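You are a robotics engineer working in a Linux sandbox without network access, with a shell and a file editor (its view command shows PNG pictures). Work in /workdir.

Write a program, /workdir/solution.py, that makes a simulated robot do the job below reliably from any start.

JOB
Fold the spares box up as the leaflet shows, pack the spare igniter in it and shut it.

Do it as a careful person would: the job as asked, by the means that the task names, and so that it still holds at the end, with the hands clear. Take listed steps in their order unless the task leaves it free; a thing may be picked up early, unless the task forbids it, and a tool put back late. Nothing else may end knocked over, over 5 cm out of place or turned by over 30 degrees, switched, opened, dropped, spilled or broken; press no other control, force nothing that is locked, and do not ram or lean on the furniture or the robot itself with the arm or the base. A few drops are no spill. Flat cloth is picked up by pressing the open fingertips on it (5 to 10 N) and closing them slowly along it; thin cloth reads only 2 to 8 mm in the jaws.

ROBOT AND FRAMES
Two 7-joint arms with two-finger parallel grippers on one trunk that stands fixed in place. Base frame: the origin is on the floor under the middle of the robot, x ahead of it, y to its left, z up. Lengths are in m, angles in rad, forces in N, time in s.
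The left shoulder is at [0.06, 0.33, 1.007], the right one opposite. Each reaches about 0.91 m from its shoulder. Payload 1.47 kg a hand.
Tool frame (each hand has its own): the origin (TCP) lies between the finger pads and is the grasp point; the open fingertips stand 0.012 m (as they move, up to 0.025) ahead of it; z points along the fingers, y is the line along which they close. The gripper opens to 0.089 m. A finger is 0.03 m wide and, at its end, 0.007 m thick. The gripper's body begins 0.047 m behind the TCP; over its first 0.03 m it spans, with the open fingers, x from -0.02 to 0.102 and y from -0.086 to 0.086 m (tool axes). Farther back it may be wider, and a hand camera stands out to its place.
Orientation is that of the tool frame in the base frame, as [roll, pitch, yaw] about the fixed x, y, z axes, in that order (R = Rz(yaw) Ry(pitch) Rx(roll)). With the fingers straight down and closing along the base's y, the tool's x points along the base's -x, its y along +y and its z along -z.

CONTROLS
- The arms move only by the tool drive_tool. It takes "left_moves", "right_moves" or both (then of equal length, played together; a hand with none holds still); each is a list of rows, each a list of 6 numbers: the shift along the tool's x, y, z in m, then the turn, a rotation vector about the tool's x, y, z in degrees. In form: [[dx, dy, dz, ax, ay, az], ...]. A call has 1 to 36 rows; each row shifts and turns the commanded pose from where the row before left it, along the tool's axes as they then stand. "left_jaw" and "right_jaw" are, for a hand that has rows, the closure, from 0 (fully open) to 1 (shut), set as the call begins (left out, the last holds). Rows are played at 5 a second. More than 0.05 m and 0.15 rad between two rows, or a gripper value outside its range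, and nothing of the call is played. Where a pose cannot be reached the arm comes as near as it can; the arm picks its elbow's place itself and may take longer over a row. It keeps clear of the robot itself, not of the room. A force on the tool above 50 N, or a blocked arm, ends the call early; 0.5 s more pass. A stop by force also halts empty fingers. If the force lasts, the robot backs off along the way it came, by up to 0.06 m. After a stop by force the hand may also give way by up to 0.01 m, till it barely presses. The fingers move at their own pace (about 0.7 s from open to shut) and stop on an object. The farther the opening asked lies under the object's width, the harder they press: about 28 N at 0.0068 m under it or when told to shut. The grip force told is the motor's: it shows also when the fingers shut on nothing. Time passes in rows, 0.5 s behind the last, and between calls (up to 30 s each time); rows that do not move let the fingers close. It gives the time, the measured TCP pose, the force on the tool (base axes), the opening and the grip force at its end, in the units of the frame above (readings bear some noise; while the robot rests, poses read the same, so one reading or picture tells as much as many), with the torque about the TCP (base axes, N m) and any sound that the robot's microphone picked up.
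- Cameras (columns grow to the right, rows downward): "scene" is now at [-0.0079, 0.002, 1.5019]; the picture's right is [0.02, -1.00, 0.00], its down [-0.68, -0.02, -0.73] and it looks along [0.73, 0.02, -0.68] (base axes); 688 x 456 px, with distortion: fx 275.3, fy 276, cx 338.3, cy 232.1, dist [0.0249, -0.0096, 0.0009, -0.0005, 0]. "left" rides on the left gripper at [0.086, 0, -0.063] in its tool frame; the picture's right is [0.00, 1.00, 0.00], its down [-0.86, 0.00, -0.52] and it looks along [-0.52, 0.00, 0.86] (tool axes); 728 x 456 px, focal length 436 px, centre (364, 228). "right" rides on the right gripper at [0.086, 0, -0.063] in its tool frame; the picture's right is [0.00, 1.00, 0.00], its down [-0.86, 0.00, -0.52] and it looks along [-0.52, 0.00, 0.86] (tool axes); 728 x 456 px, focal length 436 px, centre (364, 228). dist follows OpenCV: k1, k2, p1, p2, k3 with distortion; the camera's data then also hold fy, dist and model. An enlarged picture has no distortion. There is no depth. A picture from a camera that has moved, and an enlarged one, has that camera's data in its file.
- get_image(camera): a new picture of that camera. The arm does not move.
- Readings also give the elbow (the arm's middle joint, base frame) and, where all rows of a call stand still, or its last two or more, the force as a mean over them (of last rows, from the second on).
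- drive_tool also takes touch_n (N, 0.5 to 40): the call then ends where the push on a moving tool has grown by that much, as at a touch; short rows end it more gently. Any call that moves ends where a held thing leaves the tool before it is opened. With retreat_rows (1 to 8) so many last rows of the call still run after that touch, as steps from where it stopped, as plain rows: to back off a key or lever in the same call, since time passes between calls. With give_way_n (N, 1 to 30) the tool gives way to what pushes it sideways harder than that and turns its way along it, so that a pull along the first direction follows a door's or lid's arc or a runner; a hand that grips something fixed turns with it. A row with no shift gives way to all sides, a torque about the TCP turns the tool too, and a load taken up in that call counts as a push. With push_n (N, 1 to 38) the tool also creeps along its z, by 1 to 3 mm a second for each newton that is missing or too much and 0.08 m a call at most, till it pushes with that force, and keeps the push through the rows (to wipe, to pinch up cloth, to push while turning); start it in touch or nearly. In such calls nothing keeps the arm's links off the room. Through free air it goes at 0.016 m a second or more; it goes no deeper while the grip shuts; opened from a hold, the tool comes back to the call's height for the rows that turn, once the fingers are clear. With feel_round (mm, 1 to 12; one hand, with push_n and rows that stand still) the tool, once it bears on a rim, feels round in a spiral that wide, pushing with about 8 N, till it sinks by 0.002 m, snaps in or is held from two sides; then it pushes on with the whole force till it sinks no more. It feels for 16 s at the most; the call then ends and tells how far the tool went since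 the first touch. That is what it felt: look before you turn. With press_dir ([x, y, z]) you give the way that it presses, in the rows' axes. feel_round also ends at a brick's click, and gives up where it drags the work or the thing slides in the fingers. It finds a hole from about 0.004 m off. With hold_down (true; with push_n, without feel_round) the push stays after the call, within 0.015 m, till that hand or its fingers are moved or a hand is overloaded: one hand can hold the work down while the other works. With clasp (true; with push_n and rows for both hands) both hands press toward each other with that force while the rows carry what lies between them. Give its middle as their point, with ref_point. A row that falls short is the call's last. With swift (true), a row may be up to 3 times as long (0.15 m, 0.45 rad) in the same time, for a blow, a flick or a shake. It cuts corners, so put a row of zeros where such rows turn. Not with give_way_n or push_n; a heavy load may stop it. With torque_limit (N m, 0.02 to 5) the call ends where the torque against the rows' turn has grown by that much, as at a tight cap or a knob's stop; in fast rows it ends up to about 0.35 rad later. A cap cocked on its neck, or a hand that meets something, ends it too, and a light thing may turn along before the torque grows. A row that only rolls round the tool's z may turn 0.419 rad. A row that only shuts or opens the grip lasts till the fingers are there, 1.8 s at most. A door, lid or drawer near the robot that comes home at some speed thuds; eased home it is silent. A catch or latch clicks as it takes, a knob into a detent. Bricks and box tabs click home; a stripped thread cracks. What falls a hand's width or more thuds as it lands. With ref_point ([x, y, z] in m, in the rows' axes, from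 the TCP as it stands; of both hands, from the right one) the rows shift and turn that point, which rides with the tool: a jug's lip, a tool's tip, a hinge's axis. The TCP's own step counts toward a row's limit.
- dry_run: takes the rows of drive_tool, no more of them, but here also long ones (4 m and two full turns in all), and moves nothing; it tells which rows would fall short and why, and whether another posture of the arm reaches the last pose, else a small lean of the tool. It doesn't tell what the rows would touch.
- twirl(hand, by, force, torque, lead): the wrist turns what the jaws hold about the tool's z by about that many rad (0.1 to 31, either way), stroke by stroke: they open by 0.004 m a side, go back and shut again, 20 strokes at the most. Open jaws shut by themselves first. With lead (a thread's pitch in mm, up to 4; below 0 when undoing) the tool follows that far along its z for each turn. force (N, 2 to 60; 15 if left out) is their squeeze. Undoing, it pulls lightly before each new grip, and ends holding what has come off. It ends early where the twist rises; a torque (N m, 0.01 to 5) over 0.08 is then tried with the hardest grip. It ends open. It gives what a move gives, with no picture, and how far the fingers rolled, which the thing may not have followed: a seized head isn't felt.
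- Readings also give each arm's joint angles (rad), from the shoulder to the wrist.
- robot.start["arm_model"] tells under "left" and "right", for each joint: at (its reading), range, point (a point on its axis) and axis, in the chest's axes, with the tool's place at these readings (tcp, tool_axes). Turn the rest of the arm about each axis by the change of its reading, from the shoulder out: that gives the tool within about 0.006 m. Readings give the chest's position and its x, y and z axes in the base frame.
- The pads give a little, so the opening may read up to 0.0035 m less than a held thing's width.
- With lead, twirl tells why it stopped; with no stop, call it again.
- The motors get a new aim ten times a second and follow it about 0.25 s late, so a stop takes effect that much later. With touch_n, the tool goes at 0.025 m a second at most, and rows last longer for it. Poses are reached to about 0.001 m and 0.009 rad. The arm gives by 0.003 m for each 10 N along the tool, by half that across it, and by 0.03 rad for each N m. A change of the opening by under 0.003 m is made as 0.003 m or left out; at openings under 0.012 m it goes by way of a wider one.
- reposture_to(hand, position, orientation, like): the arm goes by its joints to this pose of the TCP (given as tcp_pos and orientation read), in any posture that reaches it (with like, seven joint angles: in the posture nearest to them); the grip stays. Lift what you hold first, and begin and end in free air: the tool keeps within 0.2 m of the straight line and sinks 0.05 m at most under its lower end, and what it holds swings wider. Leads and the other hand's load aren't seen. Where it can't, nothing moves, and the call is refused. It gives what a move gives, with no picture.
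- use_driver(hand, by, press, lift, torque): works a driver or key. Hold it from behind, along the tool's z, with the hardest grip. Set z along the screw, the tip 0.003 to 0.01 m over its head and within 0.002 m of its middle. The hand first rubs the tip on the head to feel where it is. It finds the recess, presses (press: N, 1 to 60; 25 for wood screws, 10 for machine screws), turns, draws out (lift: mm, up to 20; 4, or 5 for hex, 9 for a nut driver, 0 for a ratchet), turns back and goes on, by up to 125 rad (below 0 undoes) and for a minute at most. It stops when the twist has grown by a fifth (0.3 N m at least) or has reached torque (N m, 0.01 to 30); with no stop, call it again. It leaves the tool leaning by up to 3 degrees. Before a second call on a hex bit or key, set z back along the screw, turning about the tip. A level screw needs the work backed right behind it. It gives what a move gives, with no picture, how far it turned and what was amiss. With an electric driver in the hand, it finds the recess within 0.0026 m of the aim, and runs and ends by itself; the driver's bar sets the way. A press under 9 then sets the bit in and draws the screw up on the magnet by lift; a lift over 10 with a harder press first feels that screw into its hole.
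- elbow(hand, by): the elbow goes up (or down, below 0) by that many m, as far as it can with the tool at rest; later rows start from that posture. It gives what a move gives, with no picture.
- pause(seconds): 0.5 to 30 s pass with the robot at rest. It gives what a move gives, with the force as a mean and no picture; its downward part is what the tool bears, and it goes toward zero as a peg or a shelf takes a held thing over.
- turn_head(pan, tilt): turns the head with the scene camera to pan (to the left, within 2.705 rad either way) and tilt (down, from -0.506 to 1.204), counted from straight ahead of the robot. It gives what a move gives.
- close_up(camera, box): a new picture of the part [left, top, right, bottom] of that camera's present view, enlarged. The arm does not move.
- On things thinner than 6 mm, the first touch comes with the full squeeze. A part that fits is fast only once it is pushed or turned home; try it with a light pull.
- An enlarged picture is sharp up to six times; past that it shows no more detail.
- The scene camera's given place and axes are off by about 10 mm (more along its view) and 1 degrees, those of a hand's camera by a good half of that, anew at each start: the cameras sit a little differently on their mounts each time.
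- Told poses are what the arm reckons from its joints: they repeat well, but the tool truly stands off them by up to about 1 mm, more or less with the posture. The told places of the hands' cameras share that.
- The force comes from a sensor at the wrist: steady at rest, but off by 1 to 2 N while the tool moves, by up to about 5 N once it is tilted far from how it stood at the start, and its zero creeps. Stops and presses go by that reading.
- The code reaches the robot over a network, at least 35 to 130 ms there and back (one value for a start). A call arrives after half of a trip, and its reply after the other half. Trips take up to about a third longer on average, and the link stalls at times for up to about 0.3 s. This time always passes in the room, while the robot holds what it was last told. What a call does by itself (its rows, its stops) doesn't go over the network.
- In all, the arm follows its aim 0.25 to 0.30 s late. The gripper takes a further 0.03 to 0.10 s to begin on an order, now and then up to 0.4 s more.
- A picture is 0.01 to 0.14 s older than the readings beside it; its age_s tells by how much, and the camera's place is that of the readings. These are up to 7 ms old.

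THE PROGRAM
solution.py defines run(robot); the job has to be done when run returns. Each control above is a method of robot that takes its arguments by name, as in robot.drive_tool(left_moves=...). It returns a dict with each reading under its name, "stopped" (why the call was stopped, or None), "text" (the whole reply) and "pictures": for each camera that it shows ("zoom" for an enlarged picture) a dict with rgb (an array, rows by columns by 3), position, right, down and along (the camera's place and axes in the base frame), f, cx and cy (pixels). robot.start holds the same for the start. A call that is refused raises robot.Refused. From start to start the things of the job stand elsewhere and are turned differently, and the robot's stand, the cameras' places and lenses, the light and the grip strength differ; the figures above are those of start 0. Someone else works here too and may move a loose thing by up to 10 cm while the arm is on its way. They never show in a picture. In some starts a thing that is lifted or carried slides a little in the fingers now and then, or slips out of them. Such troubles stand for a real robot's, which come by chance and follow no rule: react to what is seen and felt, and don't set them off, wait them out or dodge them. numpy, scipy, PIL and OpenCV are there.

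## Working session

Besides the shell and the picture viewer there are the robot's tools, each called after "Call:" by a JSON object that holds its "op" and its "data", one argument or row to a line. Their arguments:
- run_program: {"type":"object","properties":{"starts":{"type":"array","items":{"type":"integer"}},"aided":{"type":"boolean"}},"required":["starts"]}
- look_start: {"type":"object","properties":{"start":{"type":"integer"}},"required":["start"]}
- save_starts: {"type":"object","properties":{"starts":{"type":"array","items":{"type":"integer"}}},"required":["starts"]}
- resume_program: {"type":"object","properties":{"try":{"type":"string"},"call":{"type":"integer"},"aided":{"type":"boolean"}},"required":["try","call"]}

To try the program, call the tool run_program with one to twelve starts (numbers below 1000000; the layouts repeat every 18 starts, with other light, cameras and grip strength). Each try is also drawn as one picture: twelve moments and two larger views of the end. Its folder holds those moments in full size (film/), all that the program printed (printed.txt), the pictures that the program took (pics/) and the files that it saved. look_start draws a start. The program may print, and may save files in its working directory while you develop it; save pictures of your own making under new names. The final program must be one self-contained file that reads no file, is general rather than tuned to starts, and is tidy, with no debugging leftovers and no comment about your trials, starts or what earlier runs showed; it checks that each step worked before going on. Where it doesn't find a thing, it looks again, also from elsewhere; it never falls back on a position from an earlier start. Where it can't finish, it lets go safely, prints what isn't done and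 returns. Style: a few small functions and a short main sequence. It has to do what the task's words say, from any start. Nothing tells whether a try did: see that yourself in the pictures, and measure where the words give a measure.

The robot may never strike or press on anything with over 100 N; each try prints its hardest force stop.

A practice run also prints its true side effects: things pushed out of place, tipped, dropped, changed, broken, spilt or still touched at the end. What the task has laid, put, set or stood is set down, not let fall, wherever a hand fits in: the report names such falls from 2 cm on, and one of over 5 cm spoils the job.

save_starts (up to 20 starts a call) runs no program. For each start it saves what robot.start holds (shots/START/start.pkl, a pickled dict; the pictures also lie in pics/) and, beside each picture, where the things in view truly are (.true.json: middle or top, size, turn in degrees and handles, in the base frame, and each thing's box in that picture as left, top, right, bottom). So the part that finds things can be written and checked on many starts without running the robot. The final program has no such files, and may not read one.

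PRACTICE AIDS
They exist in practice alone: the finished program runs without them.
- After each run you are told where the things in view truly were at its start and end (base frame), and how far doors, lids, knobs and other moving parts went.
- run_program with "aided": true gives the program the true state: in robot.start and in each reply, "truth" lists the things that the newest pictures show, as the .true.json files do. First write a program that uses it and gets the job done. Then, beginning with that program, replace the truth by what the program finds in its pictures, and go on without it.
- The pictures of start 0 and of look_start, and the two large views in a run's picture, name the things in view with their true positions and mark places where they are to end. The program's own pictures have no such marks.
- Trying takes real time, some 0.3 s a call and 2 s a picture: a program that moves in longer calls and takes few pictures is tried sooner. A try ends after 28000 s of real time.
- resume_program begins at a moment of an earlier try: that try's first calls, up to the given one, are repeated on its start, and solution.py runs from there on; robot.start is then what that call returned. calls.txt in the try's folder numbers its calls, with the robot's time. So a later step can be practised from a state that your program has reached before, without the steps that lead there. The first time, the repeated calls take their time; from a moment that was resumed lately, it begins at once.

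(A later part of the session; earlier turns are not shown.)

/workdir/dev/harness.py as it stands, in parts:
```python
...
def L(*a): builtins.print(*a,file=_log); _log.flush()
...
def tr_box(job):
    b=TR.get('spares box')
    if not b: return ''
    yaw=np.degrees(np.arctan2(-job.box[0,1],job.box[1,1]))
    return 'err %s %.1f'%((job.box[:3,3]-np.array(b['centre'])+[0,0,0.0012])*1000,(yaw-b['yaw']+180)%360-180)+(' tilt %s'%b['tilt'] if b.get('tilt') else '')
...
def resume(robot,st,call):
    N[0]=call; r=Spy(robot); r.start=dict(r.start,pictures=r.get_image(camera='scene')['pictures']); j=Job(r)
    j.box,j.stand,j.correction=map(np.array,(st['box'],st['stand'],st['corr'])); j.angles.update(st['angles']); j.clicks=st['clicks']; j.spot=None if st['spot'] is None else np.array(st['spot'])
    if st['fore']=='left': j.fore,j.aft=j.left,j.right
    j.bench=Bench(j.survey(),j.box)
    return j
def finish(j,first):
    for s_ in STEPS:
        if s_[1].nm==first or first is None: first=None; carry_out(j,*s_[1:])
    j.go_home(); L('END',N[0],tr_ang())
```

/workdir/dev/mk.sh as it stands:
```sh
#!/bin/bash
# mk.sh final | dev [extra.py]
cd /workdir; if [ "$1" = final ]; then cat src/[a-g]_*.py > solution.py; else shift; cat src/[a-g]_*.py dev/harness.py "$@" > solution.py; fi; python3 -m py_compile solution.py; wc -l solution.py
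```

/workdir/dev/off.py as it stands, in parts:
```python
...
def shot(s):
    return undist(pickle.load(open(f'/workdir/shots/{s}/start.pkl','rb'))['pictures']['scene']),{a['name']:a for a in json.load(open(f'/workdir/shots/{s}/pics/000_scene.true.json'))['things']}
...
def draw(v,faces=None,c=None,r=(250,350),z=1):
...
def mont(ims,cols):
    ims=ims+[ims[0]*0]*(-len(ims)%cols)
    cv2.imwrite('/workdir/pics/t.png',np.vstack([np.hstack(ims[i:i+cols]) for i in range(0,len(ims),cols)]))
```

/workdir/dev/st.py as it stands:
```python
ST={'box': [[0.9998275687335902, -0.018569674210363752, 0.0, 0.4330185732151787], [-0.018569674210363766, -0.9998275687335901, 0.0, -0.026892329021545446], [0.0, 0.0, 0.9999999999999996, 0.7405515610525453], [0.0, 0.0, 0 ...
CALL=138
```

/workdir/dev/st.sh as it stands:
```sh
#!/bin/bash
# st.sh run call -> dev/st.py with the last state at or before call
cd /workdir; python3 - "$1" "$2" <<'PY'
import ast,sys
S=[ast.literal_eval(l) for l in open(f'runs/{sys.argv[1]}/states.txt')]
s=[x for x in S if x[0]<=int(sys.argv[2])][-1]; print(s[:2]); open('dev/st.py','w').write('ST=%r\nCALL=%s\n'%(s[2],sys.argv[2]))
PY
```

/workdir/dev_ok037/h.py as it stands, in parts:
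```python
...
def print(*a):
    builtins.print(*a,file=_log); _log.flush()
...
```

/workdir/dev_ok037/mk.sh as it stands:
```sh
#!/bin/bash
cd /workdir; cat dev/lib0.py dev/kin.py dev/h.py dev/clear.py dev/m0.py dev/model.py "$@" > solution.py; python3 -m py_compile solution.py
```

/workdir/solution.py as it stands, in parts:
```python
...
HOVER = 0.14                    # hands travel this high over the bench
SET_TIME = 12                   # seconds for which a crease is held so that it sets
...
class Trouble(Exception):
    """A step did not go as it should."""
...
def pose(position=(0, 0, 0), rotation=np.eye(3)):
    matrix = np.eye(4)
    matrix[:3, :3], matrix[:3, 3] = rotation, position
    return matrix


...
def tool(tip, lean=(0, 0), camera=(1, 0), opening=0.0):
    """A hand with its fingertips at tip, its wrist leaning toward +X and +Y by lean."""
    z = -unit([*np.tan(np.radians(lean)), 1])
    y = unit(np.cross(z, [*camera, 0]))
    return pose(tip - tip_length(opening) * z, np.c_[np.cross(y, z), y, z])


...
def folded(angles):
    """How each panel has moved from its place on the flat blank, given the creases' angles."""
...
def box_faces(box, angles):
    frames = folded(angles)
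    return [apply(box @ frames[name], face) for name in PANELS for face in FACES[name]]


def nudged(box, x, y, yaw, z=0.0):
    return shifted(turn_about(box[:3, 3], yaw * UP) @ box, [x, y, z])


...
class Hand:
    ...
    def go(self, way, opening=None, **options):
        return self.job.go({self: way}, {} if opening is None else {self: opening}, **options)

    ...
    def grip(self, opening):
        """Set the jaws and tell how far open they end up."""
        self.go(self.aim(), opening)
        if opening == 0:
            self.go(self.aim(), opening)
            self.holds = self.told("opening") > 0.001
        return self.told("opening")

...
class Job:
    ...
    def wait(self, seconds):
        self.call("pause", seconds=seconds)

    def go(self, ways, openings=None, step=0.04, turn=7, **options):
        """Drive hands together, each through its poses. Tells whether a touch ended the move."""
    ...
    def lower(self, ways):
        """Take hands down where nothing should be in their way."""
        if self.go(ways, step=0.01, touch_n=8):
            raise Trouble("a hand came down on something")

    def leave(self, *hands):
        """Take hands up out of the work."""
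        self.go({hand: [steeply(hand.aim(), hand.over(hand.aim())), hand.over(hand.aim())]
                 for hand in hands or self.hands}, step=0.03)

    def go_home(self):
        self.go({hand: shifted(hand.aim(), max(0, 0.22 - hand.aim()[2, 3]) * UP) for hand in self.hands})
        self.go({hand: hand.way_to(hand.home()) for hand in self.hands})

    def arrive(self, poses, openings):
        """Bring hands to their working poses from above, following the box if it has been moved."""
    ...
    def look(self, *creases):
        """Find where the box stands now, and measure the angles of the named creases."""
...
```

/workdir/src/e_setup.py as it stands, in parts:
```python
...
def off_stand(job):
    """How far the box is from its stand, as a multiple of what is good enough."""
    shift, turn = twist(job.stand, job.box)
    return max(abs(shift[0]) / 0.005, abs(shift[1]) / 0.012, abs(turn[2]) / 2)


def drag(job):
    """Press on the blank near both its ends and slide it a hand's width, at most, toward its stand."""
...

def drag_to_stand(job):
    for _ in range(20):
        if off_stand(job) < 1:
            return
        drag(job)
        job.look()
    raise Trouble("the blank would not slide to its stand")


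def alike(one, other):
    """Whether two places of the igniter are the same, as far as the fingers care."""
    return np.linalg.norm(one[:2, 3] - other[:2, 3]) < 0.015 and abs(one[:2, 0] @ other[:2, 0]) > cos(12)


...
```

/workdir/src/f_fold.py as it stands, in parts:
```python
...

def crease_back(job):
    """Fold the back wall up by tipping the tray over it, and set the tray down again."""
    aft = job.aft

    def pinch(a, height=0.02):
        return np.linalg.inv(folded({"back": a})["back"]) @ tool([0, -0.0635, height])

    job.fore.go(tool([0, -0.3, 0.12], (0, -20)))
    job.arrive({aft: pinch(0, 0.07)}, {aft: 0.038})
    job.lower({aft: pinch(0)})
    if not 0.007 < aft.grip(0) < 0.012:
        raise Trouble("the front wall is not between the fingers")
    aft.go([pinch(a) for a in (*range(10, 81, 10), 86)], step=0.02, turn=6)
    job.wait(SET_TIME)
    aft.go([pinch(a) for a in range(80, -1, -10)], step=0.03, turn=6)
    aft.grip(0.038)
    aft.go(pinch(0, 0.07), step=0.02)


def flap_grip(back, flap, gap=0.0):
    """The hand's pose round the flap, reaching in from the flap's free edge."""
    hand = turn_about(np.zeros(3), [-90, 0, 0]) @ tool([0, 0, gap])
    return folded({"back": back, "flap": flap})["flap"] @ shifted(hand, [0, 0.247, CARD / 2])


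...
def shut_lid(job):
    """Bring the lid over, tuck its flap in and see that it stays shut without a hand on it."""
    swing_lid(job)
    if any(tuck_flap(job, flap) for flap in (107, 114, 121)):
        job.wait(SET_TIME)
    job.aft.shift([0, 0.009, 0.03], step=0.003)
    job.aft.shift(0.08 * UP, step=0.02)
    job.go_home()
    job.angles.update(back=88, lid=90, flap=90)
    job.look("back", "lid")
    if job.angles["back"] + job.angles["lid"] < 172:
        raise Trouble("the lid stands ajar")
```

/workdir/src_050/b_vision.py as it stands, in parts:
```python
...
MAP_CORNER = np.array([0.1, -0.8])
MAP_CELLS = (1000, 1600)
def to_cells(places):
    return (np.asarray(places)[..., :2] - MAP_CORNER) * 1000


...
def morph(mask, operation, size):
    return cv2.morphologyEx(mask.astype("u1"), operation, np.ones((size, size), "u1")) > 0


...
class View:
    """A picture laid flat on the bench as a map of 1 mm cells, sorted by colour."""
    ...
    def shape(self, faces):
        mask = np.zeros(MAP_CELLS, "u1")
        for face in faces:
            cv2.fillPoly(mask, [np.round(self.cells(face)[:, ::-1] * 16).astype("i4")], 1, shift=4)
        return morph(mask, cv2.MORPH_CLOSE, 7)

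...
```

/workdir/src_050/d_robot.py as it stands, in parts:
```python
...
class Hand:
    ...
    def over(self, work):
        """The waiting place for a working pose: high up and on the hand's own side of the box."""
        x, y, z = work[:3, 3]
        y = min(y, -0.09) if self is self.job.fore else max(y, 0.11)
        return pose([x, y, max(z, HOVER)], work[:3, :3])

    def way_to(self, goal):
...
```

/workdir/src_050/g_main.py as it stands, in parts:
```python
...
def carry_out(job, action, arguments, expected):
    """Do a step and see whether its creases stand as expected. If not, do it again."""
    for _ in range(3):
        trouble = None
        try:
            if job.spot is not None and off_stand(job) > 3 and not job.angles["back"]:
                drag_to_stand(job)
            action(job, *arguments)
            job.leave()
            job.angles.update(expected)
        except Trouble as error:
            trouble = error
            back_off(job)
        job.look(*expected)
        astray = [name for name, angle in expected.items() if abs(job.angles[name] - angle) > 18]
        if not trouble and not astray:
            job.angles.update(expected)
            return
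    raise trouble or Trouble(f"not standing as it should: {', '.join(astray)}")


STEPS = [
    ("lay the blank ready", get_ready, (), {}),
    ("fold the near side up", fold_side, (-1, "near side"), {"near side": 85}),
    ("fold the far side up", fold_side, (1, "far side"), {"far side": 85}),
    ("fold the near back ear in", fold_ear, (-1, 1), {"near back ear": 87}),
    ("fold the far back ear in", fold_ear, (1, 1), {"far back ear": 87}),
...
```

```bash
cd /workdir && python3 - <<'EOF'
s=open('src/f_fold.py').read()
i=s.index('def crease_back(job):'); k=s.index('def flap_grip(')
s=s[:i]+'''def crease_back(job):
    """Fold the back wall up by tipping the tray over it, and set the tray down again."""
    def tipped(a):
        return np.linalg.inv(folded({"back": a})["back"]) @ front_grip()

    take_front_wall(job)
    job.aft.go([tipped(a) for a in (*range(10, 81, 10), 86)], step=0.02, turn=6)
    job.wait(SET_TIME)
    job.aft.go([tipped(a) for a in range(80, -1, -10)], step=0.03, turn=6)
    release_front_wall(job)


'''+s[k:]
open('src/f_fold.py','w').write(s)
s=open('src/e_setup.py').read()
i=s.index('def drag_to_stand(job):'); k=s.index('def alike(')
s=s[:i]+'''def front_grip(height=0.02):
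    return tool([0, -0.0635, height])


def take_front_wall(job):
    """Pinch the middle of the finished front wall with the aft hand."""
    job.fore.go(tool([0, -0.3, 0.12], (0, -20)))
    job.arrive({job.aft: front_grip(0.07)}, {job.aft: 0.038})
    job.lower({job.aft: front_grip()})
    if not 0.007 < job.aft.grip(0) < 0.012:
        raise Trouble("the front wall is not between the fingers")


def release_front_wall(job):
    job.aft.grip(0.038)
    job.aft.go(front_grip(0.07), step=0.02)


def slide_tray(job):
    """Take a box whose lid no longer lies flat back to its stand by the front wall."""
    take_front_wall(job)
    job.box = job.stand
    job.aft.go(front_grip(), step=0.008, turn=2)
    release_front_wall(job)
    job.leave()


def move_to_stand(job):
    for _ in range(12):
        if off_stand(job) < 1:
            return
        if job.angles["back"]:
            slide_tray(job)
        else:
            drag(job)
        job.look()
    raise Trouble("the box would not slide to its stand")


'''+s[k:]
open('src/e_setup.py','w').write(s)
s=open('src/g_main.py').read()
s=s.replace('drag_to_stand','move_to_stand').replace(' and not job.angles["back"]:',':')
open('src/g_main.py','w').write(s)
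EOF
sed -i 's/drag_to_stand/move_to_stand/' dev/harness.py; sed -i 's/drag_to/to_stand/' dev/sum.sh
dev/st.sh 056_start21 402 && cat > dev/x.py <<'EOF'
FL=[(70,114,121)]
def run(robot):
    j=resume(robot,ST,CALL)
    try:
        carry_out(j,*STEPS[10][1:]); carry_out(j,*STEPS[11][1:])
        b,s=j.box,j.stand; j.stand=nudged(b,0.07,0.06,10); slide_tray(j); j.box,j.stand=b,s; j.go_home(); L('shoved',N[0],tr_box(j)); j.look()
        finish(j,'shut_lid')
    except Exception: L(_tb.format_exc())
EOF
dev/mk.sh dev dev/st.py dev/x.py && sed -i 's/for flap in (107, 114, 121)):/for flap in (FL.pop() if FL else (107, 114, 121))):/' solution.py
```

```text
(402, 'crease_back()')
1421 solution.py
```

Call:
{"op": "resume_program", "data": {
  "try": "056_start21",
  "call": 402,
  "aided": true
}}

```text
start 21: the program ran to its end; ended at 1026 s after 69 calls; force stops 0; side effects: none; picture: runs/057_start21/film.png
truly, at the start (base frame, m): spares box middle [0.478, 0.163, 0.741], turned -164.0 degrees; spare igniter middle [0.663, -0.305, 0.756], turned -169.0 degrees; spares box inside top [0.478, 0.162, 0.743], turned -164.0 degrees; spares box front wall middle [0.453, 0.251, 0.741], turned to -0.0 degrees (shut 90.0, open 0.0); spares box wall top middle [0.445, 0.277, 0.741], turned to -0.0 degrees (shut 90.0, open 0.0); spares box inner wall middle [0.437, 0.303, 0.741], turned to 0.0 degrees (shut 90.0, open 0.0); spares box left front ear middle [0.558, 0.283, 0.741], turned to -0.0 degrees (shut 90.0, open 0.0); spares box right front ear middle [0.346, 0.221, 0.741], turned to -0.0 degrees (shut 90.0, open 0.0); spares box lid flap middle [0.55, -0.084, 0.741], turned to 0.0 degrees (shut 90.0, open 0.0); spares box left side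 middle [0.584, 0.194, 0.741], turned to 0.0 degrees (shut 90.0, open 0.0); spares box right side middle [0.372, 0.132, 0.741], turned to 0.0 degrees (shut 90.0, open 0.0); spares box back wall middle [0.503, 0.076, 0.741], turned to -0.0 degrees (shut 90.0, open 0.0); spares box right lid wing middle [0.432, -0.037, 0.741], turned to 0.0 degrees (shut 90.0, open 0.0); spares box left back ear middle [0.609, 0.108, 0.741], turned to 0.0 degrees (shut 90.0, open 0.0); spares box right back ear middle [0.397, 0.046, 0.741], turned to 0.0 degrees (shut 90.0, open 0.0); spares box lid middle [0.527, -0.006, 0.741], turned to -0.0 degrees (shut 90.0, open 0.0)
truly, at the end (base frame, m): spares box middle [0.463, 0.186, 0.741], turned 180.0 degrees; spare igniter middle [0.461, 0.169, 0.759], turned 177.0 degrees; spares box inside top [0.463, 0.184, 0.743], turned 180.0 degrees; spares box lid flap middle [0.461, -0.008, 0.872], turned to 54.1 degrees (shut 90.0, open 0.0); spares box lid middle [0.462, 0.036, 0.813], turned to 0.3 degrees (shut 90.0, open 0.0); spares box right lid wing middle [0.38, 0.046, 0.828], turned to 91.2 degrees (shut 90.0, open 0.0); spares box wall top middle [0.463, 0.25, 0.79], turned to 83.0 degrees (shut 90.0, open 0.0); spares box left lid wing middle [0.543, 0.045, 0.828], turned to 92.6 degrees (shut 90.0, open 0.0); spares box front wall middle [0.463, 0.253, 0.766], turned to 89.4 degrees (shut 90.0, open 0.0); spares box inner wall middle [0.463, 0.246, 0.767], turned to 96.0 degrees (shut 90.0, open 0.0); spares box back wall middle [0.462, 0.101, 0.757], turned to 40.5 degrees (shut 90.0, open 0.0); spares box right side middle [0.376, 0.187, 0.766], turned to 88.8 degrees (shut 90.0, open 0.0); spares box right back ear middle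 [0.402, 0.121, 0.766], turned to 85.8 degrees (shut 90.0, open 0.0); spares box left back ear middle [0.522, 0.12, 0.766], turned to 85.5 degrees (shut 90.0, open 0.0); spares box left side middle [0.55, 0.186, 0.766], turned to 88.8 degrees (shut 90.0, open 0.0); leaflet middle [0.867, 0.131, 0.873], turned -82.0 degrees
truly, parts that move: spares box front wall turns from 90 (shut) to 0 (open) degrees: -0 at the start, -0 to 90.6 on the way, 89.4 at the end; spares box wall top turns from 90 (shut) to 0 (open) degrees: -0 at the start, -0 to 97.8 on the way, 83 at the end; spares box inner wall turns from 90 (shut) to 0 (open) degrees: 0 at the start, 0 to 109.6 on the way, 96 at the end; spares box left front ear turns from 90 (shut) to 0 (open) degrees: -0 at the start, -12.5 to 144 on the way, 89.6 at the end; spares box right front ear turns from 90 (shut) to 0 (open) degrees: -0 at the start, -1.2 to 143.4 on the way, 89.6 at the end; spares box lid flap turns from 90 (shut) to 0 (open) degrees: 0 at the start, -1 to 92.8 on the way, 54.1 at the end; spares box left side turns from 90 (shut) to 0 (open) degrees: 0 at the start, 0 to 140.5 on the way, 88.8 at the end; spares box right side turns from 90 (shut) to 0 (open) degrees: 0 at the start, 0 to 90.1 on the way, 88.8 at the end
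```

```bash
cd /workdir && grep -E -v '^    \. [0-9]+ [^st]' runs/057_start21/log.txt | grep -v -E 'POSTURE|shift<' | sed 's/|.*//' | cut -c1-130 | grep -v 'fit q 0.9[0-9] $' | head -90
```

```text
    . 405 take_front_wall:775 F [ 0.1 -0.5  0.7] A [-0.8 -0.4  0.3] o 0.0 35.6 BW=38 rbe=86 lbe=85 rfe=90 RS=89 LS=89 FW=89 WT=83 
   look 407 err [-2.4  1.1  0.8] -0.1 off [71.9 56.2] 6.9
    . 412 slide_tray:791 F [ 0.2 -0.5  0.8] A [-0.6 -0.2  0.1] o 0.0 9.6  
   look 416 err [-2.5  1.4  0.8] -0.4 off [0.5 0.2] 0.2
== move_to_stand call 416 t 882 err [-2.5  1.4  0.8] -0.4 [429.5 -30.6 740.6] q
   look 417 err [-2.5  1.5  0.8] -0.4 off [0.5 0.1] 0.2
   fit q 0.99 {'back': 43, 'near wing': 91, 'far wing': 94, 'flap': 55}
   look 443 err [-1.8  0.3  0.8] -0.7 off [0.2 1.3] 0.4
== fold_wings_and_flap() call 443 t 980 err [-1.8  0.3  0.8] -0.7 [429.2 -31.7 740.6] q
   igniter 446 [611.7 379.7] err [-2.3 -0.3] 0
   handcam [615.4 375. ]
   pick_igniter None
   look 453 err [-2.   0.4  0.8] -0.7 off [0.1 1.2] 0.5
   carry_igniter None
   look 461 err [-1.9  0.3  0.8] -0.6 off [0.1 1.3] 0.4
   igniter 462 [432.3 -29.3] err [0.3 0.7] 1
   look 464 err [-2.   0.2  0.8] -0.7 off [0.  1.4] 0.4
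== pack_igniter() call 464 t 1017 err [-2.   0.2  0.8] -0.7 [429.  -31.8 740.6] q
    . 465 take_front_wall:775 F [ 0.2 -0.6  0.6] A [-0.3  0.1  0. ] o 58.4 43.9  
   look 467 err [-1.9  0.5  0.8] -0.7 off [-54.4 -25.4] 10.0
   look 469 err [-1.4  0.4  0.8] -0.6 off [-32.4 -94.8] 9.9
   look 471 err [-1.7  0.6  0.8] -0.6 off [ -11.5 -162.5] 10.0
Traceback (most recent call last):
  File "solution.py", line 1419, in run
    b,s=j.box,j.stand; j.stand=nudged(b,0.07,0.06,10); slide_tray(j); j.box,j.stand=b,s; j.go_home(); L('shoved',N[0],tr_box(j)); 
                                                       ~~~~~~~~~~^^^
  File "solution.py", line 789, in slide_tray
    take_front_wall(job)
    ~~~~~~~~~~~~~~~^^^^^
  File "solution.py", line 776, in take_front_wall
    job.arrive({job.aft: front_grip(0.07)}, {job.aft: 0.038})
    ~~~~~~~~~~^^^^^^^^^^^^^^^^^^^^^^^^^^^^^^^^^^^^^^^^^^^^^^^
  File "solution.py", line 633, in arrive
    raise Trouble("the box does not stay in its place")
<run_path>.Trouble: the box does not stay in its place
```

```bash
cd /workdir && python3 - <<'EOF'
s=open('src/d_robot.py').read()
s=s.replace('''        return pose([x, y, max(z, HOVER)], work[:3, :3])
''','''        top = np.vstack(box_faces(np.eye(4), self.job.angles))[:, 2].max()
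        return pose([x, y, max(z, HOVER, top + 0.07)], work[:3, :3])
''')
open('src/d_robot.py','w').write(s)
EOF
dev/st.sh 057_start21 464 && cat > dev/x.py <<'EOF'
FL=[(70,114,121)]
def run(robot):
    j=resume(robot,ST,CALL)
    try:
        b,s=j.box,j.stand; j.stand=nudged(b,0.07,0.06,10); slide_tray(j); j.box,j.stand=b,s; j.go_home(); L('shoved',N[0],tr_box(j)); j.look()
        finish(j,'shut_lid')
    except Exception: L(_tb.format_exc())
EOF
dev/mk.sh dev dev/st.py dev/x.py && sed -i 's/for flap in (107, 114, 121)):/for flap in (FL.pop() if FL else (107, 114, 121))):/' solution.py
```

```text
(464, 'pack_igniter()')
1421 solution.py
```

Call:
{"op": "resume_program", "data": {
  "try": "057_start21",
  "call": 464,
  "aided": true
}}

```text
start 21: the program ran to its end; ended at 1153 s after 61 calls; force stops 0; side effects: none; picture: runs/058_start21/film.png
truly, at the start (base frame, m): spares box middle [0.478, 0.163, 0.741], turned -164.0 degrees; spare igniter middle [0.663, -0.305, 0.756], turned -169.0 degrees; spares box inside top [0.478, 0.162, 0.743], turned -164.0 degrees; spares box front wall middle [0.453, 0.251, 0.741], turned to -0.0 degrees (shut 90.0, open 0.0); spares box wall top middle [0.445, 0.277, 0.741], turned to -0.0 degrees (shut 90.0, open 0.0); spares box inner wall middle [0.437, 0.303, 0.741], turned to 0.0 degrees (shut 90.0, open 0.0); spares box left front ear middle [0.558, 0.283, 0.741], turned to -0.0 degrees (shut 90.0, open 0.0); spares box right front ear middle [0.346, 0.221, 0.741], turned to -0.0 degrees (shut 90.0, open 0.0); spares box lid flap middle [0.55, -0.084, 0.741], turned to 0.0 degrees (shut 90.0, open 0.0); spares box left side middle [0.584, 0.194, 0.741], turned to 0.0 degrees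 (shut 90.0, open 0.0); spares box right side middle [0.372, 0.132, 0.741], turned to 0.0 degrees (shut 90.0, open 0.0); spares box back wall middle [0.503, 0.076, 0.741], turned to -0.0 degrees (shut 90.0, open 0.0); spares box right lid wing middle [0.432, -0.037, 0.741], turned to 0.0 degrees (shut 90.0, open 0.0); spares box left back ear middle [0.609, 0.108, 0.741], turned to 0.0 degrees (shut 90.0, open 0.0); spares box right back ear middle [0.397, 0.046, 0.741], turned to 0.0 degrees (shut 90.0, open 0.0); spares box lid middle [0.527, -0.006, 0.741], turned to -0.0 degrees (shut 90.0, open 0.0)
truly, at the end (base frame, m): spares box middle [0.43, -0.031, 0.741], turned 179.0 degrees; spares box inside top [0.43, -0.033, 0.743], turned 179.0 degrees
truly, parts that move: spares box front wall turns from 90 (shut) to 0 (open) degrees: -0 at the start, -0 to 89.6 on the way, 89.4 at the end; spares box wall top turns from 90 (shut) to 0 (open) degrees: -0 at the start, -0 to 83.4 on the way, 83 at the end; spares box inner wall turns from 90 (shut) to 0 (open) degrees: 0 at the start, 0 to 97.2 on the way, 96 at the end; spares box left front ear turns from 90 (shut) to 0 (open) degrees: -0 at the start, -0 to -0 on the way, -0 at the end; spares box right front ear turns from 90 (shut) to 0 (open) degrees: -0 at the start, -0 to -0 on the way, -0 at the end; spares box lid flap turns from 90 (shut) to 0 (open) degrees: 0 at the start, -1 to 109.2 on the way, 88 at the end; spares box left side turns from 90 (shut) to 0 (open) degrees: 0 at the start, 0 to 89.1 on the way, 89.1 at the end; spares box right side turns from 90 (shut) to 0 (open) degrees: 0 at the start, 0 to 89.1 on the way, 89.1 at the end
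```

```bash
cd /workdir && grep -E -v '^    \. [0-9]+ [^st]' runs/058_start21/log.txt | grep -v -E 'POSTURE|shift<' | sed 's/|.*//' | cut -c1-130 | grep -v 'fit q 0.9[0-9] $' | head -90
```

```text
    . 467 take_front_wall:776 F [ 0.1 -0.4  0.7] A [-0.6  0.1 -0.2] o 58.4 43.9 BW=42 rbe=86 lbe=86 rw=91 lw=93 RS=89 LS=89 flap=5
   look 469 err [-2.1  0.3  0.8] -0.7 off [-78.9  47.7] 10.0
    . 474 slide_tray:792 F [ 0.3 -0.5  0.8] A [ 0.  -0.1 -0.1] o 58.4 9.6  
shoved 479 err [-72.  -58.8   0.8] -9.7
   look 480 err [-2.1  1.3  0.8] -0.1 off [ 69.7 -58.9] -9.1
    . 481 take_front_wall:776 F [ 0.2 -0.5  0.8] A [-0.4  0.1  0. ] o 58.4 35.6  
   look 483 err [-2.   0.8  0.8] -0.1 off [ 69.8 -58.4] -9.1
    . 488 slide_tray:792 F [ 0.3 -0.4  0.9] A [-0.6  0.  -0.1] o 58.4 9.6  
   look 492 err [-1.9  0.6  0.8] -0.7 off [-0.9  1. ] 0.5
== move_to_stand call 492 t 1080 err [-1.9  0.6  0.8] -0.7 [428.1 -31.4 740.6] q
    . 493 swing_lid:1175 F [ 0.6 -0.5  0.9] A [-0.3 -0.6  0.1] o 0.0 88.8  
   look 494 err [-1.9  0.2  0.8] -0.7 off [-0.9  1.4] 0.4
    . 495 swing_lid:1178 F [ 0.5 -0.4  0.9] A [-0.4 -0.1  0. ] o 0.0 88.8  
    . 496 swing_lid:1180 F [ 0.4 -0.7  0.9] A [-0.5  0.5  1.9] o 0.0 88.8 BW=90 LID=31 rbe=90 lbe=90 
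    . 497 swing_lid:1181 F [ 0.2 -1.8  0.9] A [0.  1.2 1. ] o 0.0 88.8 LID=62 
    . 499 tuck_flap:1192 F [ 0.4 -0.4  1.3] A [-0.3 -0.1  1.7] o 0.0 88.8  
    . 500 tuck_flap:1193 F [ 0.4 -1.3  1.9] A [-0.5  0.   0.4] o 0.0 88.8 BW=86 LID=69 flap=66 
    . 501 tuck_flap:1194 F [ 0.3 -0.8  1.7] A [-0.5 -0.4  0.4] o 0.0 88.8 LID=77 flap=69 
    . 503 tuck_flap:1199 F [ 0.3 -0.3  0.9] A [-0.7 -0.1  1.7] o 0.0 88.8 BW=89 
    . 504 tuck_flap:1199 F [ 0.3 -0.3  0.8] A [-0.6 -0.6  1.8] o 0.0 88.8 LID=80 
    . 505 tuck_flap:1199 F [ 0.3 -0.3  0.9] A [-1.3  0.5  3.1] o 0.0 88.8 LID=84 flap=46 
    . 506 tuck_flap:1199 F [ 0.2 -0.3  0.9] A [-2.5 -0.6  6.5] o 0.0 89.8 flap=35 
    . 507 tuck_flap:1201 F [ 0.3 -0.4  0.9] A [-0.2 -0.1  1.1] o 0.0 88.8 BW=84 LID=70 flap=43 
    . 508 tuck_flap:1192 F [ 0.2 -0.4  0.7] A [-0.7 -0.1  0.9] o 0.0 88.8  
    . 509 tuck_flap:1193 F [ 0.2 -4.   1.4] A [-0.5  2.8 -0.4] o 0.0 88.8 flap=106 
    . 510 tuck_flap:1194 F [-0.  -3.5  1.6] A [-1.   2.8  1.4] o 0.0 88.8 BW=86 LID=77 flap=109 
    . 512 tuck_flap:1199 F [ 0.4 -0.3  0.8] A [-0.4 -0.1  2. ] o 0.0 88.8 LID=80 
    . 513 tuck_flap:1199 F [ 0.2 -0.3  0.9] A [-0.8  0.8  1.6] o 0.0 88.8 LID=84 
    . 514 tuck_flap:1199 F [ 0.5 -0.3  0.7] A [-1.1  0.1  1.9] o 0.0 88.8 LID=88 
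    . 515 tuck_flap:1199 F [ 0.3 -0.3  0.8] A [-1.   0.6  2.4] o 0.0 88.8 LID=91 flap=88 
   fit q 1.00 {'back': 86, 'lid': 90}
   look 521 err [-2.7  1.3  0.8] -0.2 off [-1.7 -0.7] 1.0
   fit q 0.99 {'back': 86, 'lid': 90, 'flap': 90}
   look 523 err [-2.6  1.4  0.8] -0.2 off [-1.6 -0.8] 1.0
== shut_lid() call 523 t 1151 err [-2.6  1.4  0.8] -0.2 [427.4 -29.6 740.6] q
END 525 
```

```bash
cd /workdir && ls shots | sort -n | tr '\n' ' '; ls dev; ls shots/3 shots/3/pics; cat dev/off.py | head -40
```

```text
0 1 2 3 4 5 6 7 8 9 10 11 12 13 14 15 16 17 clear.py
drags.py
e1.py
e2.py
e3.py
e4.py
h.py
harness.py
kin.py
lg.sh
lib0.py
m0.py
mk.sh
model.py
mont.py
off.py
s1.py
s2.py
s3.py
s4.py
s5.py
s6.py
st.py
st.sh
sum.sh
t1.py
t10.py
t11.py
t12.py
t13.py
t14.py
t15.py
t16.py
t2.py
t3.py
t4.py
t5.py
t6.py
t7.py
t8.py
t9.py
top.py
x.py
shots/3:
pics
start.pkl

shots/3/pics:
000_left.json
000_left.png
000_left.true.json
000_right.json
000_right.png
000_right.true.json
000_scene.json
000_scene.png
000_scene.true.json
import pickle,json,time,sys,glob
for f in sorted(glob.glob('/workdir/src/[a-d]_*.py')): exec(open(f).read())
np.set_printoptions(precision=1,suppress=True,linewidth=170)
def undist(p):
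    if 'dist' not in p: return p
    K=np.array([[p['f'],0,p['cx']],[0,p['fy'],p['cy']],[0,0,1]]); K2=K.copy(); K2[1,1]=p['f']; K2[:2]*=2
    m=cv2.initUndistortRectifyMap(K,np.array(p['dist']),None,K2,(1376,912),cv2.CV_32FC1)
    return dict(p,rgb=cv2.remap(p['rgb'],*m,cv2.INTER_CUBIC),f=2*p['f'],cx=2*p['cx'],cy=2*p['cy'])
def loadpic(f):
    p=json.load(open(f.replace('.png','.json'))); p['rgb']=cv2.imread(f)[...,::-1].copy(); return undist(p)
def shot(s):
    return undist(pickle.load(open(f'/workdir/shots/{s}/start.pkl','rb'))['pictures']['scene']),{a['name']:a for a in json.load(open(f'/workdir/shots/{s}/pics/000_scene.true.json'))['things']}
def yaw_of(B): return np.degrees(np.arctan2(-B[0,1],B[1,1]))
def draw(v,faces=None,c=None,r=(250,350),z=1):
    im=np.zeros(MAP_CELLS+(3,),'u1'); im[v.card]=(60,100,140); im[v.mat]=(40,90,30); im[v.blue]=(255,60,0); im[~v.plain]//=2
    if faces is not None:
        P=v.cells(np.vstack(faces)[v.rim(faces)])
        if c is None: c=P.mean(0)
        for q in P: cv2.circle(im,(int(round(q[1])),int(round(q[0]))),1,(255,255,255),-1)
    if c is not None:
        im=cv2.getRectSubPix(im,(2*r[1],2*r[0]),(float(int(c[1]))+.5,float(int(c[0]))+.5))
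    return cv2.resize(im[::-1,::-1],None,fx=z,fy=z,interpolation=cv2.INTER_AREA)
def mont(ims,cols):
    ims=ims+[ims[0]*0]*(-len(ims)%cols)
    cv2.imwrite('/workdir/pics/t.png',np.vstack([np.hstack(ims[i:i+cols]) for i in range(0,len(ims),cols)]))
```

Call:
{"op": "save_starts", "data": {
  "starts": [2000,2001,2002,2003,2004,2005,2006,2007,2008,2009,2010,2011,2012,2013,2014,2015,2016,2017,2018,2019]
}}

```text
shots/2000: start.pkl, pics/000_scene.true.json, pics/000_right.true.json, pics/000_left.true.json
shots/2001: start.pkl, pics/000_scene.true.json, pics/000_right.true.json, pics/000_left.true.json
shots/2002: start.pkl, pics/000_scene.true.json, pics/000_right.true.json, pics/000_left.true.json
shots/2003: start.pkl, pics/000_scene.true.json, pics/000_right.true.json, pics/000_left.true.json
shots/2004: start.pkl, pics/000_scene.true.json, pics/000_right.true.json, pics/000_left.true.json
shots/2005: start.pkl, pics/000_scene.true.json, pics/000_right.true.json, pics/000_left.true.json
shots/2006: start.pkl, pics/000_scene.true.json, pics/000_right.true.json, pics/000_left.true.json
shots/2007: start.pkl, pics/000_scene.true.json, pics/000_right.true.json, pics/000_left.true.json
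shots/2008: start.pkl, pics/000_scene.true.json, pics/000_right.true.json, pics/000_left.true.json
shots/2009: start.pkl, pics/000_scene.true.json, pics/000_right.true.json, pics/000_left.true.json
shots/2010: start.pkl, pics/000_scene.true.json, pics/000_right.true.json, pics/000_left.true.json
shots/2011: start.pkl, pics/000_scene.true.json, pics/000_right.true.json, pics/000_left.true.json
shots/2012: start.pkl, pics/000_scene.true.json, pics/000_right.true.json, pics/000_left.true.json
shots/2013: start.pkl, pics/000_scene.true.json, pics/000_right.true.json, pics/000_left.true.json
shots/2014: start.pkl, pics/000_scene.true.json, pics/000_right.true.json, pics/000_left.true.json
shots/2015: start.pkl, pics/000_scene.true.json, pics/000_right.true.json, pics/000_left.true.json
shots/2016: start.pkl, pics/000_scene.true.json, pics/000_right.true.json, pics/000_left.true.json
shots/2017: start.pkl, pics/000_scene.true.json, pics/000_right.true.json, pics/000_left.true.json
shots/2018: start.pkl, pics/000_scene.true.json, pics/000_right.true.json, pics/000_left.true.json
shots/2019: start.pkl, pics/000_scene.true.json, pics/000_right.true.json, pics/000_left.true.json
```

Call:
{"op": "save_starts", "data": {
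  "starts": [2020,2021,2022,2023,2024,2025,2026,2027,2028,2029,2030,2031,2032,2033,2034,2035,2036,2037,2038,2039]
}}

```text
shots/2020: start.pkl, pics/000_scene.true.json, pics/000_right.true.json, pics/000_left.true.json
shots/2021: start.pkl, pics/000_scene.true.json, pics/000_right.true.json, pics/000_left.true.json
shots/2022: start.pkl, pics/000_scene.true.json, pics/000_right.true.json, pics/000_left.true.json
shots/2023: start.pkl, pics/000_scene.true.json, pics/000_right.true.json, pics/000_left.true.json
shots/2024: start.pkl, pics/000_scene.true.json, pics/000_right.true.json, pics/000_left.true.json
shots/2025: start.pkl, pics/000_scene.true.json, pics/000_right.true.json, pics/000_left.true.json
shots/2026: start.pkl, pics/000_scene.true.json, pics/000_right.true.json, pics/000_left.true.json
shots/2027: start.pkl, pics/000_scene.true.json, pics/000_right.true.json, pics/000_left.true.json
shots/2028: start.pkl, pics/000_scene.true.json, pics/000_right.true.json, pics/000_left.true.json
shots/2029: start.pkl, pics/000_scene.true.json, pics/000_right.true.json, pics/000_left.true.json
shots/2030: start.pkl, pics/000_scene.true.json, pics/000_right.true.json, pics/000_left.true.json
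shots/2031: start.pkl, pics/000_scene.true.json, pics/000_right.true.json, pics/000_left.true.json
shots/2032: start.pkl, pics/000_scene.true.json, pics/000_right.true.json, pics/000_left.true.json
shots/2033: start.pkl, pics/000_scene.true.json, pics/000_right.true.json, pics/000_left.true.json
shots/2034: start.pkl, pics/000_scene.true.json, pics/000_right.true.json, pics/000_left.true.json
shots/2035: start.pkl, pics/000_scene.true.json, pics/000_right.true.json, pics/000_left.true.json
shots/2036: start.pkl, pics/000_scene.true.json, pics/000_right.true.json, pics/000_left.true.json
shots/2037: start.pkl, pics/000_scene.true.json, pics/000_right.true.json, pics/000_left.true.json
shots/2038: start.pkl, pics/000_scene.true.json, pics/000_right.true.json, pics/000_left.true.json
shots/2039: start.pkl, pics/000_scene.true.json, pics/000_right.true.json, pics/000_left.true.json
```

Call:
{"op": "save_starts", "data": {
  "starts": [2040,2041,2042,2043,2044,2045,2046,2047,2048,2049,2050,2051,2052,2053,2054,2055,2056,2057,2058,2059]
}}

```text
shots/2040: start.pkl, pics/000_scene.true.json, pics/000_right.true.json, pics/000_left.true.json
shots/2041: start.pkl, pics/000_scene.true.json, pics/000_right.true.json, pics/000_left.true.json
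shots/2042: start.pkl, pics/000_scene.true.json, pics/000_right.true.json, pics/000_left.true.json
shots/2043: start.pkl, pics/000_scene.true.json, pics/000_right.true.json, pics/000_left.true.json
shots/2044: start.pkl, pics/000_scene.true.json, pics/000_right.true.json, pics/000_left.true.json
shots/2045: start.pkl, pics/000_scene.true.json, pics/000_right.true.json, pics/000_left.true.json
shots/2046: start.pkl, pics/000_scene.true.json, pics/000_right.true.json, pics/000_left.true.json
shots/2047: start.pkl, pics/000_scene.true.json, pics/000_right.true.json, pics/000_left.true.json
shots/2048: start.pkl, pics/000_scene.true.json, pics/000_right.true.json, pics/000_left.true.json
shots/2049: start.pkl, pics/000_scene.true.json, pics/000_right.true.json, pics/000_left.true.json
shots/2050: start.pkl, pics/000_scene.true.json, pics/000_right.true.json, pics/000_left.true.json
shots/2051: start.pkl, pics/000_scene.true.json, pics/000_right.true.json, pics/000_left.true.json
shots/2052: start.pkl, pics/000_scene.true.json, pics/000_right.true.json, pics/000_left.true.json
shots/2053: start.pkl, pics/000_scene.true.json, pics/000_right.true.json, pics/000_left.true.json
shots/2054: start.pkl, pics/000_scene.true.json, pics/000_right.true.json, pics/000_left.true.json
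shots/2055: start.pkl, pics/000_scene.true.json, pics/000_right.true.json, pics/000_left.true.json
shots/2056: start.pkl, pics/000_scene.true.json, pics/000_right.true.json, pics/000_left.true.json
shots/2057: start.pkl, pics/000_scene.true.json, pics/000_right.true.json, pics/000_left.true.json
shots/2058: start.pkl, pics/000_scene.true.json, pics/000_right.true.json, pics/000_left.true.json
shots/2059: start.pkl, pics/000_scene.true.json, pics/000_right.true.json, pics/000_left.true.json
```

```bash
cd /workdir && cat > dev/t17.py <<'EOF'
exec(open('/workdir/dev/off.py').read())
import os
rows=[];ims=[]
for s in sorted(map(int,os.listdir('shots'))):
    p,T=shot(s); b=T.get('spares box'); g=T.get('spare igniter')
    if not b: print(s,'no box'); continue
    v=View(p,0.74); B=nudged(pose([*b['centre'][:2],0.74]),0,0,b['yaw'])
    lens=np.array([[p["f"],0,p["cx"]],[0,p["f"],p["cy"]],[0,0,1]]); grid=np.c_[[0,0.001,0],[0.001,0,0],np.r_[MAP_CORNER,0.74]-v.eye]
    flat=cv2.GaussianBlur(cv2.warpPerspective(p['rgb'],lens@v.camera[:3,:3].T@grid,MAP_CELLS[::-1],flags=cv2.INTER_LINEAR|cv2.WARP_INVERSE_MAP).astype('f4'),(0,0),1)
    sh=v.shape(box_faces(B,{})); inner=morph(sh,cv2.MORPH_ERODE,61); ring=morph(sh,cv2.MORPH_DILATE,121)&~morph(sh,cv2.MORPH_DILATE,61)
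    sat=(flat.max(2)-flat.min(2))/(flat.max(2)+1)
    c=flat[inner&(sat>0.25)]; m=flat[ring&(flat[...,1]>1.15*flat[...,0])&(sat>0.3)]
    cm,mm=np.median(c,0),np.median(m,0)
    bl=flat[v.blue&(np.hypot(*(np.indices(MAP_CELLS)-to_cells(g['centre'])[:,None,None]))<80)] if g else []
    bm=np.median(bl,0) if len(bl) else np.full(3,np.nan)
    rows.append([s,cm[0],cm[0]/cm[1],cm[0]/cm[2],mm[1],mm[1]/mm[0],mm[1]/mm[2],bm[2]/bm[1],bm[2]/bm[0],len(bl),b['centre'][0],b['centre'][1],b['yaw']])
R=np.array(rows); np.set_printoptions(precision=2)
for k,n in enumerate('s cardR r/g r/b matG g/r g/b b/g b/r nblue'.split()):
    if k: o=np.argsort(R[:,k]); o=o[~np.isnan(R[o,k])]; print(n,R[o[:4],k],R[o[:4],0].astype(int),'med %.2f'%np.nanmedian(R[:,k]),R[o[-3:],k],R[o[-3:],0].astype(int))
for l in (0,3,9): print(R[R[:,0]%18==l][:,[0,10,11,12]])
EOF
python3 dev/t17.py
```

```text
cardR [82.95 85.34 85.36 87.23] [2038 2030    5 2007] med 117.16 [156.65 159.75 164.52] [   1 2049 2035]
r/g [1.07 1.1  1.1  1.1 ] [2009 2045 2007 2022] med 1.16 [1.26 1.26 1.26] [2004 2049 2008]
r/b [1.4  1.41 1.42 1.43] [2045 2006 2025 2022] med 1.56 [1.77 1.83 1.88] [2008 2027 2004]
matG [69.5  71.58 74.34 76.33] [2038 2007    5 2010] med 98.46 [128.31 133.5  133.63] [2035 2044 2018]
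g/r [1.64 1.66 1.66 1.66] [2049   15   17 2017] med 1.88 [2.03 2.03 2.12] [2005 2007 2009]
g/b [1.17 1.17 1.19 1.19] [2006 2002 2045   15] med 1.24 [1.31 1.36 1.38] [2010 2027 2004]
b/g [1.42 1.47 1.47 1.48] [2022   15 2054 2008] med 1.58 [1.74 1.76 1.83] [2007   11    1]
b/r [2.   2.   2.07 2.09] [   0 2008   14   15] med 2.53 [3.4  3.47 3.9 ] [2019    1 2007]
nblue [2882. 2914. 3263. 3410.] [2028 2043   14 2037] med 4722.00 [5705. 5940. 6219.] [  11 2045 2025]
[[   0.      0.57    0.17   28.  ]
 [2016.      0.57    0.17   28.  ]
 [2034.      0.57    0.17   28.  ]
 [2052.      0.57    0.17   28.  ]]
[[   3.      0.48    0.16 -164.  ]
 [2001.      0.48    0.16 -164.  ]
 [2019.      0.48    0.16 -164.  ]
 [2037.      0.48    0.16 -164.  ]
 [2055.      0.48    0.16 -164.  ]]
[[   9.      0.55   -0.07  172.  ]
 [2007.      0.55   -0.07  172.  ]
 [2025.      0.55   -0.07  172.  ]
 [2043.      0.55   -0.07  172.  ]]
```

```bash
cd /workdir && cat > dev/t18.py <<'EOF'
exec(open('/workdir/dev/off.py').read())
ims=[]
for s in (2009,2045,2006,2022,2038,2004,2049,2007,2027):
    p,T=shot(s); v=View(p,0.74); ims.append(draw(v,c=to_cells([0.6,0.05]),r=(350,600),z=0.4))
mont(ims,3)
EOF
python3 dev/t18.py
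```

```text
(no output)
```

View /workdir/pics/t.png

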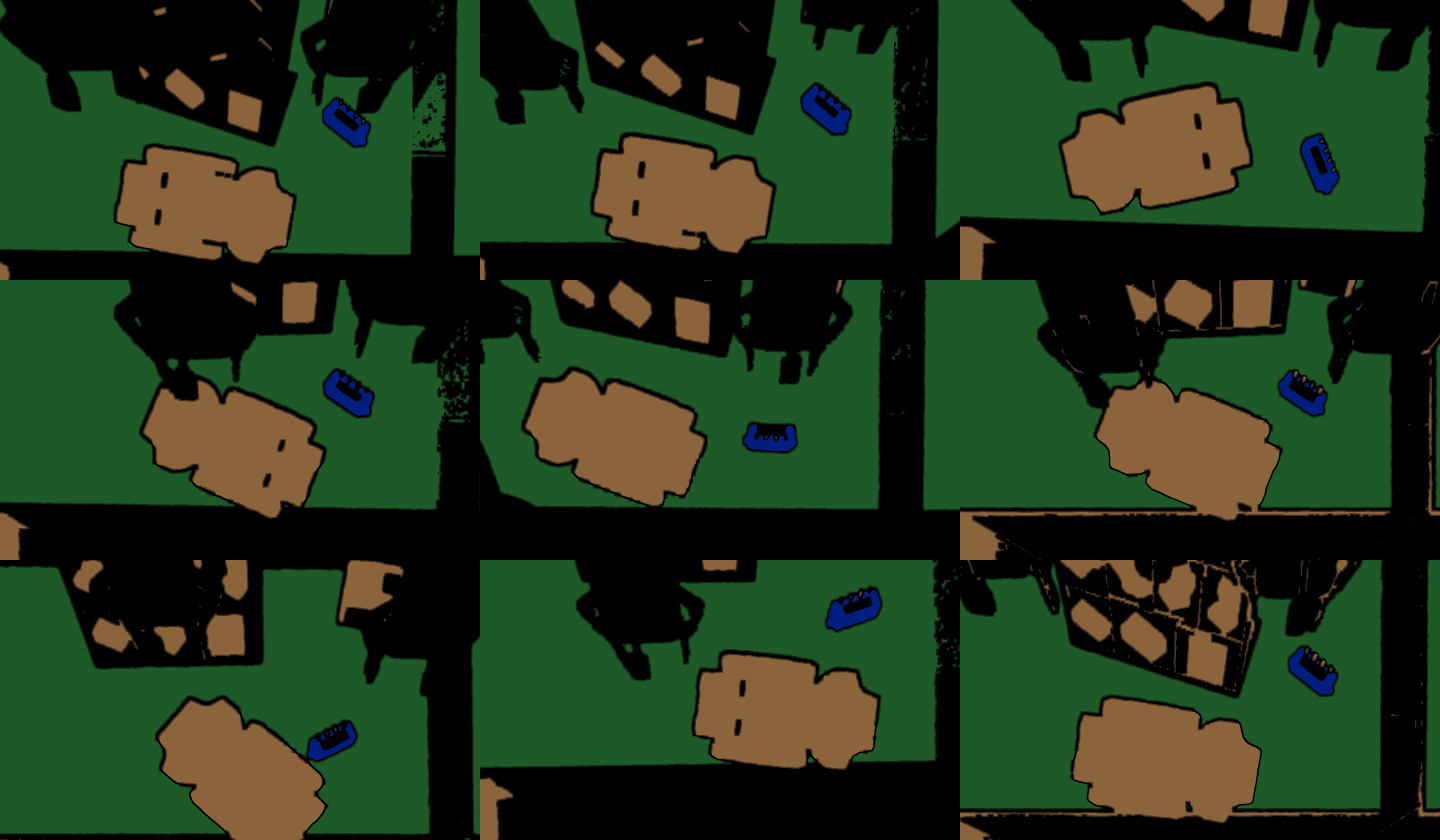

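```bash
cd /workdir && cat >> dev/t17.py <<'EOF'
print('---')
a=R[:,2]*R[:,5]/1.88; b=R[:,3]*(R[:,5]/R[:,6])/(1.88/1.24); 
for n,x,y in(('r/g',R[:,2],a),('r/b',R[:,3],b),('b/g',R[:,7],R[:,7]*R[:,6]/1.24)): print(n,'raw sd %.3f'%np.nanstd(x),'balanced sd %.3f'%np.nanstd(y),np.nanmin(y),np.nanmax(y))
print(np.corrcoef(np.log(R[:,[1,2,3,4,5,6]]).T))
for l in range(0,18,3): print(l,R[R[:,0]%18==l][:,5],R[R[:,0]%18==l][:,6])
EOF
python3 dev/t17.py | sed -n '/---/,$p'
```

```text
---
r/g raw sd 0.039 balanced sd 0.038 1.0430656818361654 1.222938204519183
r/b raw sd 0.092 balanced sd 0.046 1.423337814550539 1.6387613299565003
b/g raw sd 0.075 balanced sd 0.081 1.382789724475586 1.8150541343156499
[[ 1.    0.27  0.08  0.93 -0.38 -0.08]
 [ 0.27  1.    0.89  0.09 -0.74  0.49]
 [ 0.08  0.89  1.   -0.08 -0.6   0.8 ]
 [ 0.93  0.09 -0.08  1.   -0.18 -0.15]
 [-0.38 -0.74 -0.6  -0.18  1.   -0.15]
 [-0.08  0.49  0.8  -0.15 -0.15  1.  ]]
0 [1.89 1.79 1.84 1.94] [1.26 1.29 1.2  1.26]
3 [1.89 1.88 1.9  1.74 1.96] [1.26 1.22 1.28 1.31 1.27]
6 [1.94 1.74 1.94 1.74 2.  ] [1.28 1.38 1.21 1.22 1.27]
9 [1.91 2.03 1.93 1.91] [1.3  1.26 1.2  1.26]
12 [1.92 1.93 1.83 1.98] [1.22 1.31 1.28 1.26]
15 [1.66 1.88 1.92 1.64] [1.19 1.25 1.21 1.25]
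```

```bash
cd /workdir && dev/mk.sh final && awk 'length>108{print FILENAME": "FNR": "length": "$0}' src/*.py; python3 -m pyflakes solution.py 2>&1 | head; python3 - <<'EOF'
import ast,re
src=open('/workdir/solution.py').read(); t=ast.parse(src)
for n in ast.walk(t):
    if isinstance(n,ast.FunctionDef):
        if len(re.findall(r'\b'+n.name+r'\b',src))<2: print('unused',n.name)
        if n.end_lineno-n.lineno>24: print('long',n.name,n.end_lineno-n.lineno)
EOF
```

```text
1295 solution.py
src/b_vision.py: 143: 113:         return [box_faces(slip(view.camera, change[4:]) @ nudged(start, *change[:4]), {}) for view in hand_views]
src/b_vision.py: 158: 113:     hulls = [hull for hull in hulls if 95 < max(cv2.minAreaRect(hull)[1]) < 190 and cv2.contourArea(hull) > 3000]
src/c_plan.py: 14: 111:     swept = [[0, -0.21, 0], [0, 0.25, 0], [0.15, -0.12, 0], [0.2, -0.015, 0], [0.25, 0.05, 0], [0.14, 0.25, 0]]
src/c_plan.py: 20: 112:         return (np.minimum(room, 0.03).sum() + np.minimum(reach, 0.04).sum() + 5 * np.minimum(reach, 0.01).sum()
src/c_plan.py: 42: 111:     merit = np.minimum(np.min(margins, axis=0), 0.025) - 0.03 * np.linalg.norm(spots[:, :2] - near[:2], axis=1)
src/e_setup.py: 87: 109:     moves = [np.linalg.inv(job.box) @ between(job.box, job.stand, part) for part in np.linspace(0, share, 4)]
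src/e_setup.py: 88: 111:     job.go({hand: [move @ hand.aim() for move in moves] for hand in job.hands}, step=0.005, turn=3, touch_n=35)
src/f_fold.py: 31: 119:     fore.go([shifted(start, (0.002 + width * sin(a)) * UP - (width * (1 - cos(a)) + min(a / 14, 1) * width / 14) * out)
src/f_fold.py: 50: 109:         return finger(0.0865 + CARD / 2 * sin(a) + radius * cos(a) - np.interp(a, [45, 80], [0.0045, 0.001]),
src/f_fold.py: 51: 122:                       CARD / 2 * (1 - cos(a)) + radius * sin(a) - np.interp(a, [0, 40, 80, 95], [0.006, 0.009, 0.009, 0]),
src/f_fold.py: 86: 114:     job.arrive({keeper: shifted(pinch, 0.05 * UP), pusher: pushing(-20, 0.008, 0.07)}, {keeper: 0.033, pusher: 0})
src/f_fold.py: 92: 114:     pusher.go([pushing(130), pushing(110), pushing(90), pushing(75, 0.008), pushing(75, 0.008, 0.07)], step=0.012)
src/f_fold.py: 130: 112:     fore.go([finger(0.005 + 0.038 * cos(a) - 0.012 * sin(a), WALL + 0.038 * sin(a)) for a in range(75, -1, -15)]
src/f_fold.py: 131: 109:             + [finger(0.043, 0.035, 8), finger(0.043, 0.026, 0), finger(0.034, 0.018, 0, 0.036)], step=0.006)
src/f_fold.py: 194: 120:         on_edge = 0.041 * along - 0.013 * axis + (np.interp(a, [0, 8, 40, 70], [0.002, 0.004, 0.003, 0]) - gap) * beside
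src/f_fold.py: 201: 113:     fore.go([pushing(a) for a in (0, 4, 8, 15, 25, 35, 45, 60, 70, 80, 95, 110, 125, 140, 150, 163)], step=0.003)
src/f_fold.py: 242: 109:     carry_igniter(fore, [holding(fore, tip) for tip in ([0, -0.135, 0.035], [0, -0.12, high], [0, 0, high])])
src/g_main.py: 58: 123:     ("fold the wings and the flap in", fold_wings_and_flap, (), {"back": 42, "near wing": 92, "far wing": 92, "flap": 55}),
python3.13: No module named pyflakes
long cut_panels 27
long fold_side 31
long roll_front 30
unused run
```

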